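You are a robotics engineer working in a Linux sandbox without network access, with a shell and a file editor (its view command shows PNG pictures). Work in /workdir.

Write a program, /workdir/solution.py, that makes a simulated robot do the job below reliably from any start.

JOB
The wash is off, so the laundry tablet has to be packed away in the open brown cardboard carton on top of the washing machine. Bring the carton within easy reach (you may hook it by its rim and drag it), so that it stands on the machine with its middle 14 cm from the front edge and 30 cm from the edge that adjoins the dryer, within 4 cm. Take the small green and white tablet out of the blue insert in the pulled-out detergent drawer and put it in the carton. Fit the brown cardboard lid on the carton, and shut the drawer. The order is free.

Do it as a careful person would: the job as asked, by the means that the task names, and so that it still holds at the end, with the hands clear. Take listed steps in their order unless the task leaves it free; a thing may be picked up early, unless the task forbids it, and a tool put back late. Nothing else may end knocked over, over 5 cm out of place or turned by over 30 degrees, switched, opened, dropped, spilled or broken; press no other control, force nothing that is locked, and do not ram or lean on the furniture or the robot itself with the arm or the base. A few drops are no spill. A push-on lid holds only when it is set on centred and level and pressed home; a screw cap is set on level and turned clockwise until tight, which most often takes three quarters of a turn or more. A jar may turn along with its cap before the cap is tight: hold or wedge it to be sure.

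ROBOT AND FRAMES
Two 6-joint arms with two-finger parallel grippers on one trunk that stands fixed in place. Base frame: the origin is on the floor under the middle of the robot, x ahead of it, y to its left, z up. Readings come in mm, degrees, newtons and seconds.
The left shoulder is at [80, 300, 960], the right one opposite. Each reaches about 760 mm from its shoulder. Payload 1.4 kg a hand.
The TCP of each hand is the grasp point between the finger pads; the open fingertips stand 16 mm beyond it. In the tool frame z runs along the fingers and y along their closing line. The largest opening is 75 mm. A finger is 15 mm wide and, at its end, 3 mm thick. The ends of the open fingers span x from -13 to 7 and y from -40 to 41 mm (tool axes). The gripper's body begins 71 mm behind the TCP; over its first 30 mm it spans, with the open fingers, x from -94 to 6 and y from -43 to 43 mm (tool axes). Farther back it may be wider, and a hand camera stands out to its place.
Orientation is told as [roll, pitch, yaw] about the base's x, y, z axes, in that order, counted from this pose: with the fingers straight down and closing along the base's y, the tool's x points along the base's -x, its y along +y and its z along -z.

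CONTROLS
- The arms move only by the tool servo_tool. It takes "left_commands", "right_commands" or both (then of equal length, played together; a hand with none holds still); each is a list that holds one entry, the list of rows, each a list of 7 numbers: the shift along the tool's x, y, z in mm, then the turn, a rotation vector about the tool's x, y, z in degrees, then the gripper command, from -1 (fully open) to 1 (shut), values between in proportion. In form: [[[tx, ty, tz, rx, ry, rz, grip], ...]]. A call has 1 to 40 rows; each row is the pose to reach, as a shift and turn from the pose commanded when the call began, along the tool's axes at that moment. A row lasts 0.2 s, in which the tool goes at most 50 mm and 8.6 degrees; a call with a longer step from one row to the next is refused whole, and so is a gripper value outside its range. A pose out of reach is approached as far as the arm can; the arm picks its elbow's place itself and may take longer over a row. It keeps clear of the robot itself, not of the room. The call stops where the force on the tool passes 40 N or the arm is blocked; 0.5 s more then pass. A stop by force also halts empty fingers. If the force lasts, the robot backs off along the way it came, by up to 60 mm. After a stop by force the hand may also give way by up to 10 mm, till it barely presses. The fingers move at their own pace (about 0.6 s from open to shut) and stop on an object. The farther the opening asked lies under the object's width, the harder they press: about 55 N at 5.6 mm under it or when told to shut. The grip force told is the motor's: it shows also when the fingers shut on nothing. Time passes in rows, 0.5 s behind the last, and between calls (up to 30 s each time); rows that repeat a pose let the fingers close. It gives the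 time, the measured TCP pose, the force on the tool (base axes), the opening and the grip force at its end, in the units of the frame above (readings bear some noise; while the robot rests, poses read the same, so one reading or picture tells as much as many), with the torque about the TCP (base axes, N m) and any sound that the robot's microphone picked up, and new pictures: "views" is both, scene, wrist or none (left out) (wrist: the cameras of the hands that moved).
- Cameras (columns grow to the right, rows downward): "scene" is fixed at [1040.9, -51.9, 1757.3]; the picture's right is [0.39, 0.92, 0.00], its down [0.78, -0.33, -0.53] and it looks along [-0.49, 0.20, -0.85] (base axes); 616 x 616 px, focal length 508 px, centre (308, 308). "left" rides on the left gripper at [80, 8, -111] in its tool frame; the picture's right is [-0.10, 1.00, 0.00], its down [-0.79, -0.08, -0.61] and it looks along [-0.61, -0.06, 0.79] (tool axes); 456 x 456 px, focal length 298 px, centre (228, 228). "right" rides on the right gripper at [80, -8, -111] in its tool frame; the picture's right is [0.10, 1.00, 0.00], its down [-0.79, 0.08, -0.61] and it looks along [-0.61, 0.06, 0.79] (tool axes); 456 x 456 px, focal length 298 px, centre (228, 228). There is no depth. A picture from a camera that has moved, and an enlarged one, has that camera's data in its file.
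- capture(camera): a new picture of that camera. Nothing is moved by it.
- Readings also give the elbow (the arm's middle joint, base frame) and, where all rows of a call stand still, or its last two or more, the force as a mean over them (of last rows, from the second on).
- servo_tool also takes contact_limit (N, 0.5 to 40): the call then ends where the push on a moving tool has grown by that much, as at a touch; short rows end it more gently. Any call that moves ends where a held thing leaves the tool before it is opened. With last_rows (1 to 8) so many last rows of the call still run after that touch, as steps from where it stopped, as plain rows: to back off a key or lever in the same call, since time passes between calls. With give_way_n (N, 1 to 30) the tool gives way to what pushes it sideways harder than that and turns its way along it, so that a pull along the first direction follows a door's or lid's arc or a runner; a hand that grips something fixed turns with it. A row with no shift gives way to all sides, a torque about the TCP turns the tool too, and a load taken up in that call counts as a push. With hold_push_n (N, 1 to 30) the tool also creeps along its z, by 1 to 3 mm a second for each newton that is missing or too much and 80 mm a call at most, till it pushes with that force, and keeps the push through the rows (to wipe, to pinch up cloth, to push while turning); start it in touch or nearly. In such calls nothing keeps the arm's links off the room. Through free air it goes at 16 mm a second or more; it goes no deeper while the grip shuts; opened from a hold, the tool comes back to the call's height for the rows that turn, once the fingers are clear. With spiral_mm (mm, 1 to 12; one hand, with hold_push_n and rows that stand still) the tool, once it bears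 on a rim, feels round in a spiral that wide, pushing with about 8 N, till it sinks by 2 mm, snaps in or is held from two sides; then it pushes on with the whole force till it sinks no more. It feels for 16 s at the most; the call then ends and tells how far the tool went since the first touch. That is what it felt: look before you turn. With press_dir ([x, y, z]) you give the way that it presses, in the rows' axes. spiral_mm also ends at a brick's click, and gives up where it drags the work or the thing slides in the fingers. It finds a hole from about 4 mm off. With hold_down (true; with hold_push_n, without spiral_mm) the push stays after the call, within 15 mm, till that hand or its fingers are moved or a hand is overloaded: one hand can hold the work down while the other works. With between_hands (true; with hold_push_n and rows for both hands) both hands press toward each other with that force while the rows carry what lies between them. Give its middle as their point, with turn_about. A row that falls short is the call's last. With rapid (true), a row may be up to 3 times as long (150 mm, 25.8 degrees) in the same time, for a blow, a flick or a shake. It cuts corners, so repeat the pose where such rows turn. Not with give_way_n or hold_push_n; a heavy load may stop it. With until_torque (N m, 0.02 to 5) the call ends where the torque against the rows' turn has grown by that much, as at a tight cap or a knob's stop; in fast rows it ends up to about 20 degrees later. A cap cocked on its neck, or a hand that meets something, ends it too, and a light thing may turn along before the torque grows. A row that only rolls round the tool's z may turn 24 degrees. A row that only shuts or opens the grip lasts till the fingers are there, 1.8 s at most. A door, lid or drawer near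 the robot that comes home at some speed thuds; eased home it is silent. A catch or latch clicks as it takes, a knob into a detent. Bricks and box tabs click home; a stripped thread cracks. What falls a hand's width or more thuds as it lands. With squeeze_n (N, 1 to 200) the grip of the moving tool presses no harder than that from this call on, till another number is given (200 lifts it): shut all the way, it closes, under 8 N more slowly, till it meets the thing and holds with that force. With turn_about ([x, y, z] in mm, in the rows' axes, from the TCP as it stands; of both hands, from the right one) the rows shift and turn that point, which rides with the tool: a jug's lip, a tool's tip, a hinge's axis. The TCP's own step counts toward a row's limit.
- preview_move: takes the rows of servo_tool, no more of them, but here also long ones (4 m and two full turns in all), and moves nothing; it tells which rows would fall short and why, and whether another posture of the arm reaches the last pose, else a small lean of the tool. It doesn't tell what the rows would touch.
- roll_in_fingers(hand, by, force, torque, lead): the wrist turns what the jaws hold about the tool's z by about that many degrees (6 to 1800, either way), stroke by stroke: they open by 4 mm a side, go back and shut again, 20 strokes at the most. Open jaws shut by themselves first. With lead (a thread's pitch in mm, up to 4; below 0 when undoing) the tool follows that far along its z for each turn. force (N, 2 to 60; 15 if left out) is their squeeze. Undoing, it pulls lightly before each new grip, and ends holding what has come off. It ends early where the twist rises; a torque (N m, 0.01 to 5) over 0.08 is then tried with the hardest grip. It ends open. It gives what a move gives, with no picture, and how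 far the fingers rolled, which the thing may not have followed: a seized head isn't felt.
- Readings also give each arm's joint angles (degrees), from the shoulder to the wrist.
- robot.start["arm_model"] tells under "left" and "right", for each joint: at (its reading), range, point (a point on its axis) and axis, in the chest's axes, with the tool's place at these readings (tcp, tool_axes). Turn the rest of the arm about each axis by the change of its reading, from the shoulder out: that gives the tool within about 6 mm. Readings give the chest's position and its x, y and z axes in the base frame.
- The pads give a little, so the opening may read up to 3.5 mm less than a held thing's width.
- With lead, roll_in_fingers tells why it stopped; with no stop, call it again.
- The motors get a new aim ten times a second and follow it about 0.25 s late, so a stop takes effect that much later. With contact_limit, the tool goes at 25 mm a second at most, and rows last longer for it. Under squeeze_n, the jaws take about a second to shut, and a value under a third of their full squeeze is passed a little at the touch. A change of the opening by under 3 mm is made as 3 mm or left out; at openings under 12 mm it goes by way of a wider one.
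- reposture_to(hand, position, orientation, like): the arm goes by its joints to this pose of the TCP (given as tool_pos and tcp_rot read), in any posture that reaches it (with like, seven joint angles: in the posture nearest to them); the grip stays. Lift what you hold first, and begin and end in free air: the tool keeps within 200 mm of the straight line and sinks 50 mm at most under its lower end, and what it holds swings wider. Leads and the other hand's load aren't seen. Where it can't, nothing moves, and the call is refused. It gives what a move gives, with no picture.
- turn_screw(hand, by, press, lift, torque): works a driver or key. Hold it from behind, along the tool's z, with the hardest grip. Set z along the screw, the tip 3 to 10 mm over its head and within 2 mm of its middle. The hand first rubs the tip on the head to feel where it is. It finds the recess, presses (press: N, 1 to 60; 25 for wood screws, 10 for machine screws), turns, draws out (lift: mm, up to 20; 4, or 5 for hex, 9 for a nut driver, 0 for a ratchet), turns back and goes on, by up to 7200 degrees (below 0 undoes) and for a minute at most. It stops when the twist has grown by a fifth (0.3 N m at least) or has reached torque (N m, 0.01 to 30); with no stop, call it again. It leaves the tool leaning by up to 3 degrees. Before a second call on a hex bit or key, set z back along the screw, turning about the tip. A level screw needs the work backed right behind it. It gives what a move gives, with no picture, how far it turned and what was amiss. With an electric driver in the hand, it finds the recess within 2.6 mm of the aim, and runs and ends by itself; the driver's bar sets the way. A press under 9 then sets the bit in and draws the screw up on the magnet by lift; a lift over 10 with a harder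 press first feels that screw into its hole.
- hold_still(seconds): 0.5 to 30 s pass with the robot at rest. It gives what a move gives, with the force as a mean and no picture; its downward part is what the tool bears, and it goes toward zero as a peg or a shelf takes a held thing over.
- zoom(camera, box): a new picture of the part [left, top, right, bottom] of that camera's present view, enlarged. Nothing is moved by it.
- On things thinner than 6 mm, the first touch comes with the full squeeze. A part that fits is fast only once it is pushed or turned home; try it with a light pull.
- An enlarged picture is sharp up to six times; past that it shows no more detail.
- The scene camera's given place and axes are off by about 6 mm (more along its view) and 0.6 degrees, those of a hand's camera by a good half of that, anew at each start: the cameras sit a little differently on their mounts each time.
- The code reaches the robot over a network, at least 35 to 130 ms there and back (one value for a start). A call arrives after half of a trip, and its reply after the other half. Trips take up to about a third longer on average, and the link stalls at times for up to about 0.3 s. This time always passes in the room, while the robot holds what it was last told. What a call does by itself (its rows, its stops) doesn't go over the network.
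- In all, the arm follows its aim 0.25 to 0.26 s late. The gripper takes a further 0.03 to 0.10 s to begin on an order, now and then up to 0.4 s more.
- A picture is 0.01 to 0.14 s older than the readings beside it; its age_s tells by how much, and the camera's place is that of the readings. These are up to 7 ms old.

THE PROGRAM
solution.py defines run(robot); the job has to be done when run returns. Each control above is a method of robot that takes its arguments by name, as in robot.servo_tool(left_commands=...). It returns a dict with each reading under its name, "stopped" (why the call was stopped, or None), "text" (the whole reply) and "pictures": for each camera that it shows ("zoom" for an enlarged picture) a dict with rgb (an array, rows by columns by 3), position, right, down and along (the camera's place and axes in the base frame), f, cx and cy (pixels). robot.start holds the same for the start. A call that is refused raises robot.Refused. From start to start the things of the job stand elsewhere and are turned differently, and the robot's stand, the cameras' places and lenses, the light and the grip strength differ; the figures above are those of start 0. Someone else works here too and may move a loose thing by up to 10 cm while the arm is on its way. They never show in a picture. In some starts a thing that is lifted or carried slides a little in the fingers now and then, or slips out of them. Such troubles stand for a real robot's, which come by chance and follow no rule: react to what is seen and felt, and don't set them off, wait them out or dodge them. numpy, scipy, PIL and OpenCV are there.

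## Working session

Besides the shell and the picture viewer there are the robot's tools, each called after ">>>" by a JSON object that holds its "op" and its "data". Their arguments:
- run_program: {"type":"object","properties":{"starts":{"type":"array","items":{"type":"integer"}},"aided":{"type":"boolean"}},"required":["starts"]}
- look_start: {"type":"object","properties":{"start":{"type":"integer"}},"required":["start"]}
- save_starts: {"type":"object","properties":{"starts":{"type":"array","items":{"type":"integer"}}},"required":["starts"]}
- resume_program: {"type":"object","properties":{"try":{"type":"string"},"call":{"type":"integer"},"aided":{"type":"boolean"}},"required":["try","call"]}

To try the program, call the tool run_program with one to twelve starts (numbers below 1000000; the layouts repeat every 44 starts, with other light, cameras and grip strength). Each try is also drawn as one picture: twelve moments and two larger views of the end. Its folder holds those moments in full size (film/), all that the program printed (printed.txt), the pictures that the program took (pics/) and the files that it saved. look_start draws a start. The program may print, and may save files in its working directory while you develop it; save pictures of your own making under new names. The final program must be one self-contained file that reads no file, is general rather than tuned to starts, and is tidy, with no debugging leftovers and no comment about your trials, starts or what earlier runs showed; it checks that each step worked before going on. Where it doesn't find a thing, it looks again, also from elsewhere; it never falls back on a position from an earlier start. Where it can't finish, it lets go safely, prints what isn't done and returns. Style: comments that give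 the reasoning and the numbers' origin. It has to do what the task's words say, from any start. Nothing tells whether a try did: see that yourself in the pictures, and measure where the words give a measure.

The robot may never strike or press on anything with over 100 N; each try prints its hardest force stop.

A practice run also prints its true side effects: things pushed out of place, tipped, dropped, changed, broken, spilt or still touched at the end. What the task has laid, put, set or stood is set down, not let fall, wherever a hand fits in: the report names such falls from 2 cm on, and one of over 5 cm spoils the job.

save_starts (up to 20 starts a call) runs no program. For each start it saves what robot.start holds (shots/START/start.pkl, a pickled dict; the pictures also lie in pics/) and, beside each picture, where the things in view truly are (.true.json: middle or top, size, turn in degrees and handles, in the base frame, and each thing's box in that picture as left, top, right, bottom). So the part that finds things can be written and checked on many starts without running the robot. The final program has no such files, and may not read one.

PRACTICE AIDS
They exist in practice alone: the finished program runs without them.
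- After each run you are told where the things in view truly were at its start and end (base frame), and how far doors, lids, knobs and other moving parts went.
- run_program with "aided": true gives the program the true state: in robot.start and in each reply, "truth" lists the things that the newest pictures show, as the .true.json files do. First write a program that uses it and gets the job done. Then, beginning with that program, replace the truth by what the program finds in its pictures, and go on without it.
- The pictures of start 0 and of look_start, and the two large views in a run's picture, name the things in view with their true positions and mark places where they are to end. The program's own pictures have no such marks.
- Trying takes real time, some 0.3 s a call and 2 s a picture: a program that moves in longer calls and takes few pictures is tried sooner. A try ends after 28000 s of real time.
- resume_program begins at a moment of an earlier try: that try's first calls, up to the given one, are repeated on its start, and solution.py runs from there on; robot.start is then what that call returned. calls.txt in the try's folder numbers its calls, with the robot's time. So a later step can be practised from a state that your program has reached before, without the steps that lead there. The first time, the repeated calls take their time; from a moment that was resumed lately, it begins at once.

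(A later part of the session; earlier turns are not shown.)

```bash
cd /workdir; cat src/10_head.py src/20_arm.py
```

```text
"""Pack the laundry tablet away in the carton on the washing machine.

The scene camera finds the machine, the carton, the lid, the soap and the tablet by fitting
their outlines to the picture.  Every hand pose is then chosen by a search over a kinematic
and a collision model of the arms, so nothing depends on where the robot stands.

The lid is wider than the grip and lies closed side up.  It is therefore slid part way over an
edge of the machine and taken there between its top and the foot of its skirt.  It has only 1 mm
of play on the carton, less than the soft arms can keep to, so the carton itself guides it: the
lid is laid on overhanging toward the hand, drawn sideways against one wall till its skirt falls
over the other too, and then pushed home like a sliding lid.

Lengths are in mm and angles in degrees.  A pose is a 4 x 4 matrix; stacks of them are worked
on at once.
"""
import itertools
from collections import namedtuple
from contextlib import contextmanager, suppress

import cv2
import numpy as np
from scipy.ndimage import gaussian_filter1d
from scipy.spatial.transform import Rotation

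# Outer sizes of the loose things; each thing's frame lies at its middle.
CARTON = np.array([192.0, 132.0, 96.0])
LID = np.array([200.0, 140.0, 25.0])
SOAP = np.array([80.0, 52.0, 28.0])
TABLET = np.array([40.0, 28.0, 18.0])
INSERT = np.array([110.0, 110.0, 46.0])
CARD = 3.0                                  # thickness of the cardboard
BEVEL = 1.8                                 # its folds are round, so a top face ends this much sooner

# The machine's frame lies on the floor under the middle of the pulled-out insert; x runs along
# the front toward the dryer and y toward the wall.  Figures are triangulated from pictures.
TOP = 850.0                                 # height of the machine's top
RIM = TOP + CARTON[2]
LEFT, RIGHT, FRONT, BACK = -103.0, 473.0, 85.0, 554.0
SHOULDER = 98.0                             # the front edge is rounded; the flat top begins here
WALL = 600.0
INSERT_FLOOR, INSERT_RIM, INSERT_HALF = 745.0, 745.0 + INSERT[2], INSERT[0] / 2
PANEL_FACE, PANEL_TOP, PANEL_HALF = -83.0, 819.0, 85.0      # the open drawer's front
DRAWER_TRAVEL = 170.0
GOAL = np.array([RIGHT + 6 - 300, SHOULDER + 140])          # 6: that edge is rounded too
GOAL_TOLERANCE = 40.0

# The robot's own cross beam, and its camera pole and column (x, radius, from z, to z).
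BEAM = np.array([[-80.0, -434.0, 793.0], [161.0, 434.0, 859.0]])
POSTS = ((-46.0, 26.0, 900.0, 1400.0), (0.0, 85.0, 300.0, 600.0))
HANDS = ("left", "right")


class Setback(Exception):
    """A step didn't work out; the job looks again and plans anew."""


class Stopped(Setback):
    """A move was cut short by a force, or by the loss of what was held."""


class Unseen(Setback):
    """Something isn't to be seen; the arms make way for another look."""


# ---------------------------------------------------------------- poses

def shift(x=0.0, y=0.0, z=0.0):
    x, y, z = np.broadcast_arrays(x, y, z)
    pose = np.tile(np.eye(4), x.shape + (1, 1))
    pose[..., :3, 3] = np.stack([x, y, z], -1)
    return pose


def turn(axis, angle):
    angle = np.radians(angle)
    i, j = {"x": (1, 2), "y": (2, 0), "z": (0, 1)}[axis]
    pose = np.tile(np.eye(4), np.shape(angle) + (1, 1))
    pose[..., i, i] = pose[..., j, j] = np.cos(angle)
    pose[..., j, i] = np.sin(angle)
    pose[..., i, j] = -np.sin(angle)
    return pose


def moved(vector):
    return shift(*np.moveaxis(np.asarray(vector, float), -1, 0))


def standing(x, y, z, yaw):
    return shift(x, y, z) @ turn("z", yaw)


def inverse(pose):
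    back = np.swapaxes(pose, -1, -2).copy()
    back[..., 3, :3] = 0
    back[..., :3, 3] = -np.einsum("...ji,...j->...i", pose[..., :3, :3], pose[..., :3, 3])
    return back


def placed(pose, points):
    return np.asarray(points, float) @ np.swapaxes(pose[..., :3, :3], -1, -2) + pose[..., None, :3, 3]


def nudged(pose, step):
    """The pose shifted by step[:3] and turned about its own origin by step[3:], in base axes."""
    out = pose.copy()
    out[:3, :3] = Rotation.from_rotvec(step[3:], degrees=True).as_matrix() @ pose[:3, :3]
    out[:3, 3] += step[:3]
    return out


def step_between(a, b):
    spin = Rotation.from_matrix(b[:3, :3] @ a[:3, :3].T).as_rotvec(degrees=True)
    return np.concatenate([b[:3, 3] - a[:3, 3], spin])


def yaw_of(pose):
    return np.degrees(np.arctan2(pose[..., 1, 0], pose[..., 0, 0]))


def tilt_of(pose):
    return np.degrees(np.arccos(np.clip(pose[..., 2, 2], -1, 1)))


def wrapped(angle, period=360.0):
    return (angle + period / 2) % period - period / 2


def norm(vectors):
    return np.linalg.norm(vectors, axis=-1)


def combinations(*axes):
    return [grid.ravel() for grid in np.meshgrid(*axes, indexing="ij")]


def corners(size):
    return np.array(list(itertools.product((-0.5, 0.5), repeat=3))) * size


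DOWN = np.diag([-1.0, 1.0, -1.0, 1.0])      # the tool's axes at roll, pitch, yaw = 0


def pointing(heading, dip, roll=0.0):
    """Tool axes with the fingers along a heading, dipped below the level and rolled about z."""
    return turn("z", heading) @ turn("y", np.subtract(dip, 90)) @ DOWN @ turn("z", roll)


SEAT = shift(z=(CARTON[2] - LID[2]) / 2 + CARD)             # the seated lid in the carton's frame
SKIRT = LID[2] - CARD


def askew(fall, offset, lift=0.0):
    """The lid off its seat, in the carton's frame; fall and offset are level vectors.

    It slopes by fall across the carton and lies lift above the rim at its lowest side or corner.
    """
    slope = np.degrees(np.arctan(fall / (CARTON - np.abs(offset))))
    corner = np.sign(fall) * CARTON / 2 + [0, 0, LID[2] / 2 - CARD]
    return (SEAT @ moved(corner + [0, 0, lift]) @ turn("y", slope[..., 0]) @ turn("x", -slope[..., 1])
            @ moved(offset - corner))
# ---------------------------------------------------------------- the arm's model

# Link lengths and offsets, read off robot.start["arm_model"].
UPPER_ARM, FOREARM, FOREARM_BEND, WRIST_LINK = 264.0, 252.2, 13.8, 74.2
HAND_LENGTH, FINGER_OFFSET, SHOULDER_OFFSET = 166.0, 44.6, 20.0
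TIP = 16.0                                  # the fingertips stand this far beyond the TCP
WIDEST = 75.0
HAND_CAMERA = shift(80, 0, -111) @ turn("y", -38) @ turn("z", 90)       # in the tool's frame
# Joints as used here: swing, shoulder, elbow, wrist pitch, wrist yaw, roll; left-turning for
# both arms.  The elbow stays bent and the wrist yaw short of its singular ends.
JOINT_LOW = np.array([-140.0, -80.0, 32.0, -88.0, -76.0, -118.0])
JOINT_HIGH = np.array([140.0, 118.0, 170.0, 88.0, 76.0, 118.0])


def arm_base(hand):
    return np.array([60.0, 300.0 if hand == "left" else -300.0, 960.0])


def bearing(hand, point):
    away = point - arm_base(hand)
    return np.degrees(np.arctan2(away[..., 1], away[..., 0]))


def arm_frames(hand, joints):
    """Frames at the elbow, the wrist's pitch axis, its yaw axis and the TCP."""
    swing, shoulder, elbow, pitch, yaw, roll = np.moveaxis(joints, -1, 0)
    at_elbow = (moved(arm_base(hand)) @ turn("z", swing) @ shift(SHOULDER_OFFSET)
                @ turn("y", shoulder) @ shift(z=UPPER_ARM))
    at_pitch = at_elbow @ turn("y", elbow - FOREARM_BEND) @ shift(z=FOREARM)
    at_yaw = at_pitch @ turn("y", pitch + FOREARM_BEND) @ shift(z=WRIST_LINK)
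    tool = at_yaw @ turn("x", -yaw) @ turn("z", roll) @ shift(FINGER_OFFSET, 0, HAND_LENGTH)
    return at_elbow, at_pitch, at_yaw, tool


def arm_joints(hand, tool):
    """The joints for a tool pose (elbow up); out of reach, those of the stretched arm toward it."""
    wrist = placed(tool, [[-FINGER_OFFSET, 0, -HAND_LENGTH]])[..., 0, :] - arm_base(hand)
    swing = np.degrees(np.arctan2(wrist[..., 1], wrist[..., 0]))
    local = turn("z", -swing) @ tool
    yaw = np.degrees(np.arcsin(np.clip(local[..., 1, 2], -1, 1)))
    slope = np.arctan2(local[..., 0, 2], local[..., 2, 2]) % (2 * np.pi)
    out = norm(wrist[..., :2]) - SHOULDER_OFFSET - WRIST_LINK * np.sin(slope)
    up = wrist[..., 2] - WRIST_LINK * np.cos(slope)
    bend = np.arccos(np.clip((out ** 2 + up ** 2 - UPPER_ARM ** 2 - FOREARM ** 2)
                             / (2 * UPPER_ARM * FOREARM), -1, 0.99))
    shoulder = np.degrees(np.arctan2(out, up) - np.arctan2(FOREARM * np.sin(bend),
                                                           UPPER_ARM + FOREARM * np.cos(bend)))
    elbow, slope = np.degrees(bend) + FOREARM_BEND, np.degrees(slope)
    roll = yaw_of(turn("x", yaw) @ turn("y", -slope) @ local)
    return np.stack([swing, shoulder, elbow, slope - shoulder - elbow, yaw, roll], -1)


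def joint_slack(joints):
    """Degrees to the nearest limit; 2 mm count as one at the arm's full stretch, and at the wrist's
    nearest place to the swing axis, where the real arm would flip to another posture."""
    _, shoulder, elbow, pitch, *_ = np.radians(np.moveaxis(joints, -1, 0))
    bend = elbow - np.radians(FOREARM_BEND)
    reach_left = (UPPER_ARM + FOREARM) * (1 - np.cos(bend / 2)) - 6
    wrist_out = (UPPER_ARM * np.sin(shoulder) + FOREARM * np.sin(shoulder + bend)
                 + WRIST_LINK * np.sin(shoulder + elbow + pitch)) - 50
    return np.minimum(np.minimum(joints - JOINT_LOW, JOINT_HIGH - joints).min(-1), np.minimum(reach_left, wrist_out) / 2)


# The hand as balls (x, y, z, radius) in the tool's frame, sized from enlarged pictures.  A finger
# is a flat plate inside and a wedge outside; its y counts from the inner face.
FINGER_BALLS = np.array([[-1, 2, 13, 3], [-3, 4, 4, 5], [0, 6, -8, 6], [-11, 5, -8, 6],
                         [-2, 8, -22, 8], [-19, 6, -22, 7], [-4, 10, -36, 10], [-30, 7, -37, 9],
                         [-5, 13, -52, 12], [-30, 10, -52, 11], [-55, 8, -53, 10], [-82, 7, -56, 10]], float)
BODY_BALLS = np.array([[x, y, -78, 17] for x in (-10, -44, -78) for y in (-27, 27)]
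                      + [[-45, 0, z, 32] for z in (-105, -140, -175)]
                      + [[10, 0, -122, 10], [35, 0, -122, 10], [58, 0, -122, 10], [84, 0, -122, 19]], float)
FINGERS = range(2 * len(FINGER_BALLS))      # where these lie among an arm's balls
FINGER_ENDS = [i + k * len(FINGER_BALLS) for k in (0, 1) for i in range(6)]
LIMBS = (slice(0, -7), slice(-7, -3), slice(-3, None))      # hand, forearm and upper arm


def hand_balls(gap):
    finger = FINGER_BALLS + [0, gap / 2, 0, 0]
    return np.vstack([finger, finger * [1, -1, 1, 1], BODY_BALLS])


def arm_balls(hand, joints, gap):
    """Centres and radii of the balls that fill the hand and the arm."""
    at_elbow, at_pitch, at_yaw, tool = arm_frames(hand, joints)
    parts = [(tool, hand_balls(gap)),
             (at_yaw, np.array([[-62, 0, -5, 44.0]])),
             (at_pitch, np.array([[0, 0, 0, 46], [0, 0, -65, 36], [0, 0, -125, 38], [0, 0, -185, 42.0]])),
             (at_elbow, np.array([[0, 0, 0, 58], [0, 0, -70, 40], [0, 0, -140, 38.0]]))]
    return (np.concatenate([placed(frame, balls[:, :3]) for frame, balls in parts], -2),
            np.concatenate([balls[:, 3] for _, balls in parts]))


# ---------------------------------------------------------------- obstacles

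def block(low, high, frame=np.eye(4)):
    """An obstacle: the pose of a box's middle and its size."""
    low, high = np.array(low, float), np.array(high, float)
    return frame @ moved((low + high) / 2), high - low


def hollow(pose, size, wall):
    """The four walls and the floor of an open box."""
    x, y, z = size / 2
    return [block(low, high, pose) for low, high in (
        ((-x, -y, -z), (wall - x, y, z)), ((x - wall, -y, -z), (x, y, z)),
        ((-x, -y, -z), (x, wall - y, z)), ((-x, y - wall, -z), (x, y, z)),
        ((-x, -y, -z), (x, y, wall - z)))]


def distance_to(blocks, points):
    """Distance of points (..., n, 3) from the nearest block, negative inside."""
    flat = np.ascontiguousarray(np.insert(np.float32(points).reshape(-1, 3), 3, 1, 1).T)
    nearest = np.full(flat.shape[1], np.inf, np.float32)
    for pose, size in blocks:
        over = np.abs(np.float32(inverse(pose)[:3]) @ flat) - np.float32(size[:, None] / 2)
        distance = np.sqrt((np.maximum(over, 0) ** 2).sum(0)) + np.minimum(over.max(0), 0)
        nearest = np.minimum(nearest, distance)
    return nearest.reshape(points.shape[:-1])


def hand_room(tools, blocks, gap, skip=()):
    """The least distance of the hand alone from the blocks."""
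    balls = np.delete(hand_balls(gap), list(skip), 0)
    return (distance_to(blocks, placed(tools, balls[:, :3])) - balls[:, 3]).min(-1)


def footprint_gap(pose_a, size_a, pose_b, size_b):
    """The widest gap along any side's normal between two upright boxes, negative if they overlap."""
    gaps = []
    for one, size, other, other_size in ((pose_a, size_a, pose_b, size_b), (pose_b, size_b, pose_a, size_a)):
        seen = inverse(one) @ other
        reach = np.abs(seen[..., :2, :3]) @ (other_size / 2)
        gaps.append((np.abs(seen[..., :2, 3]) - reach - size[:2] / 2).max(-1))
    return np.maximum(*gaps)
```

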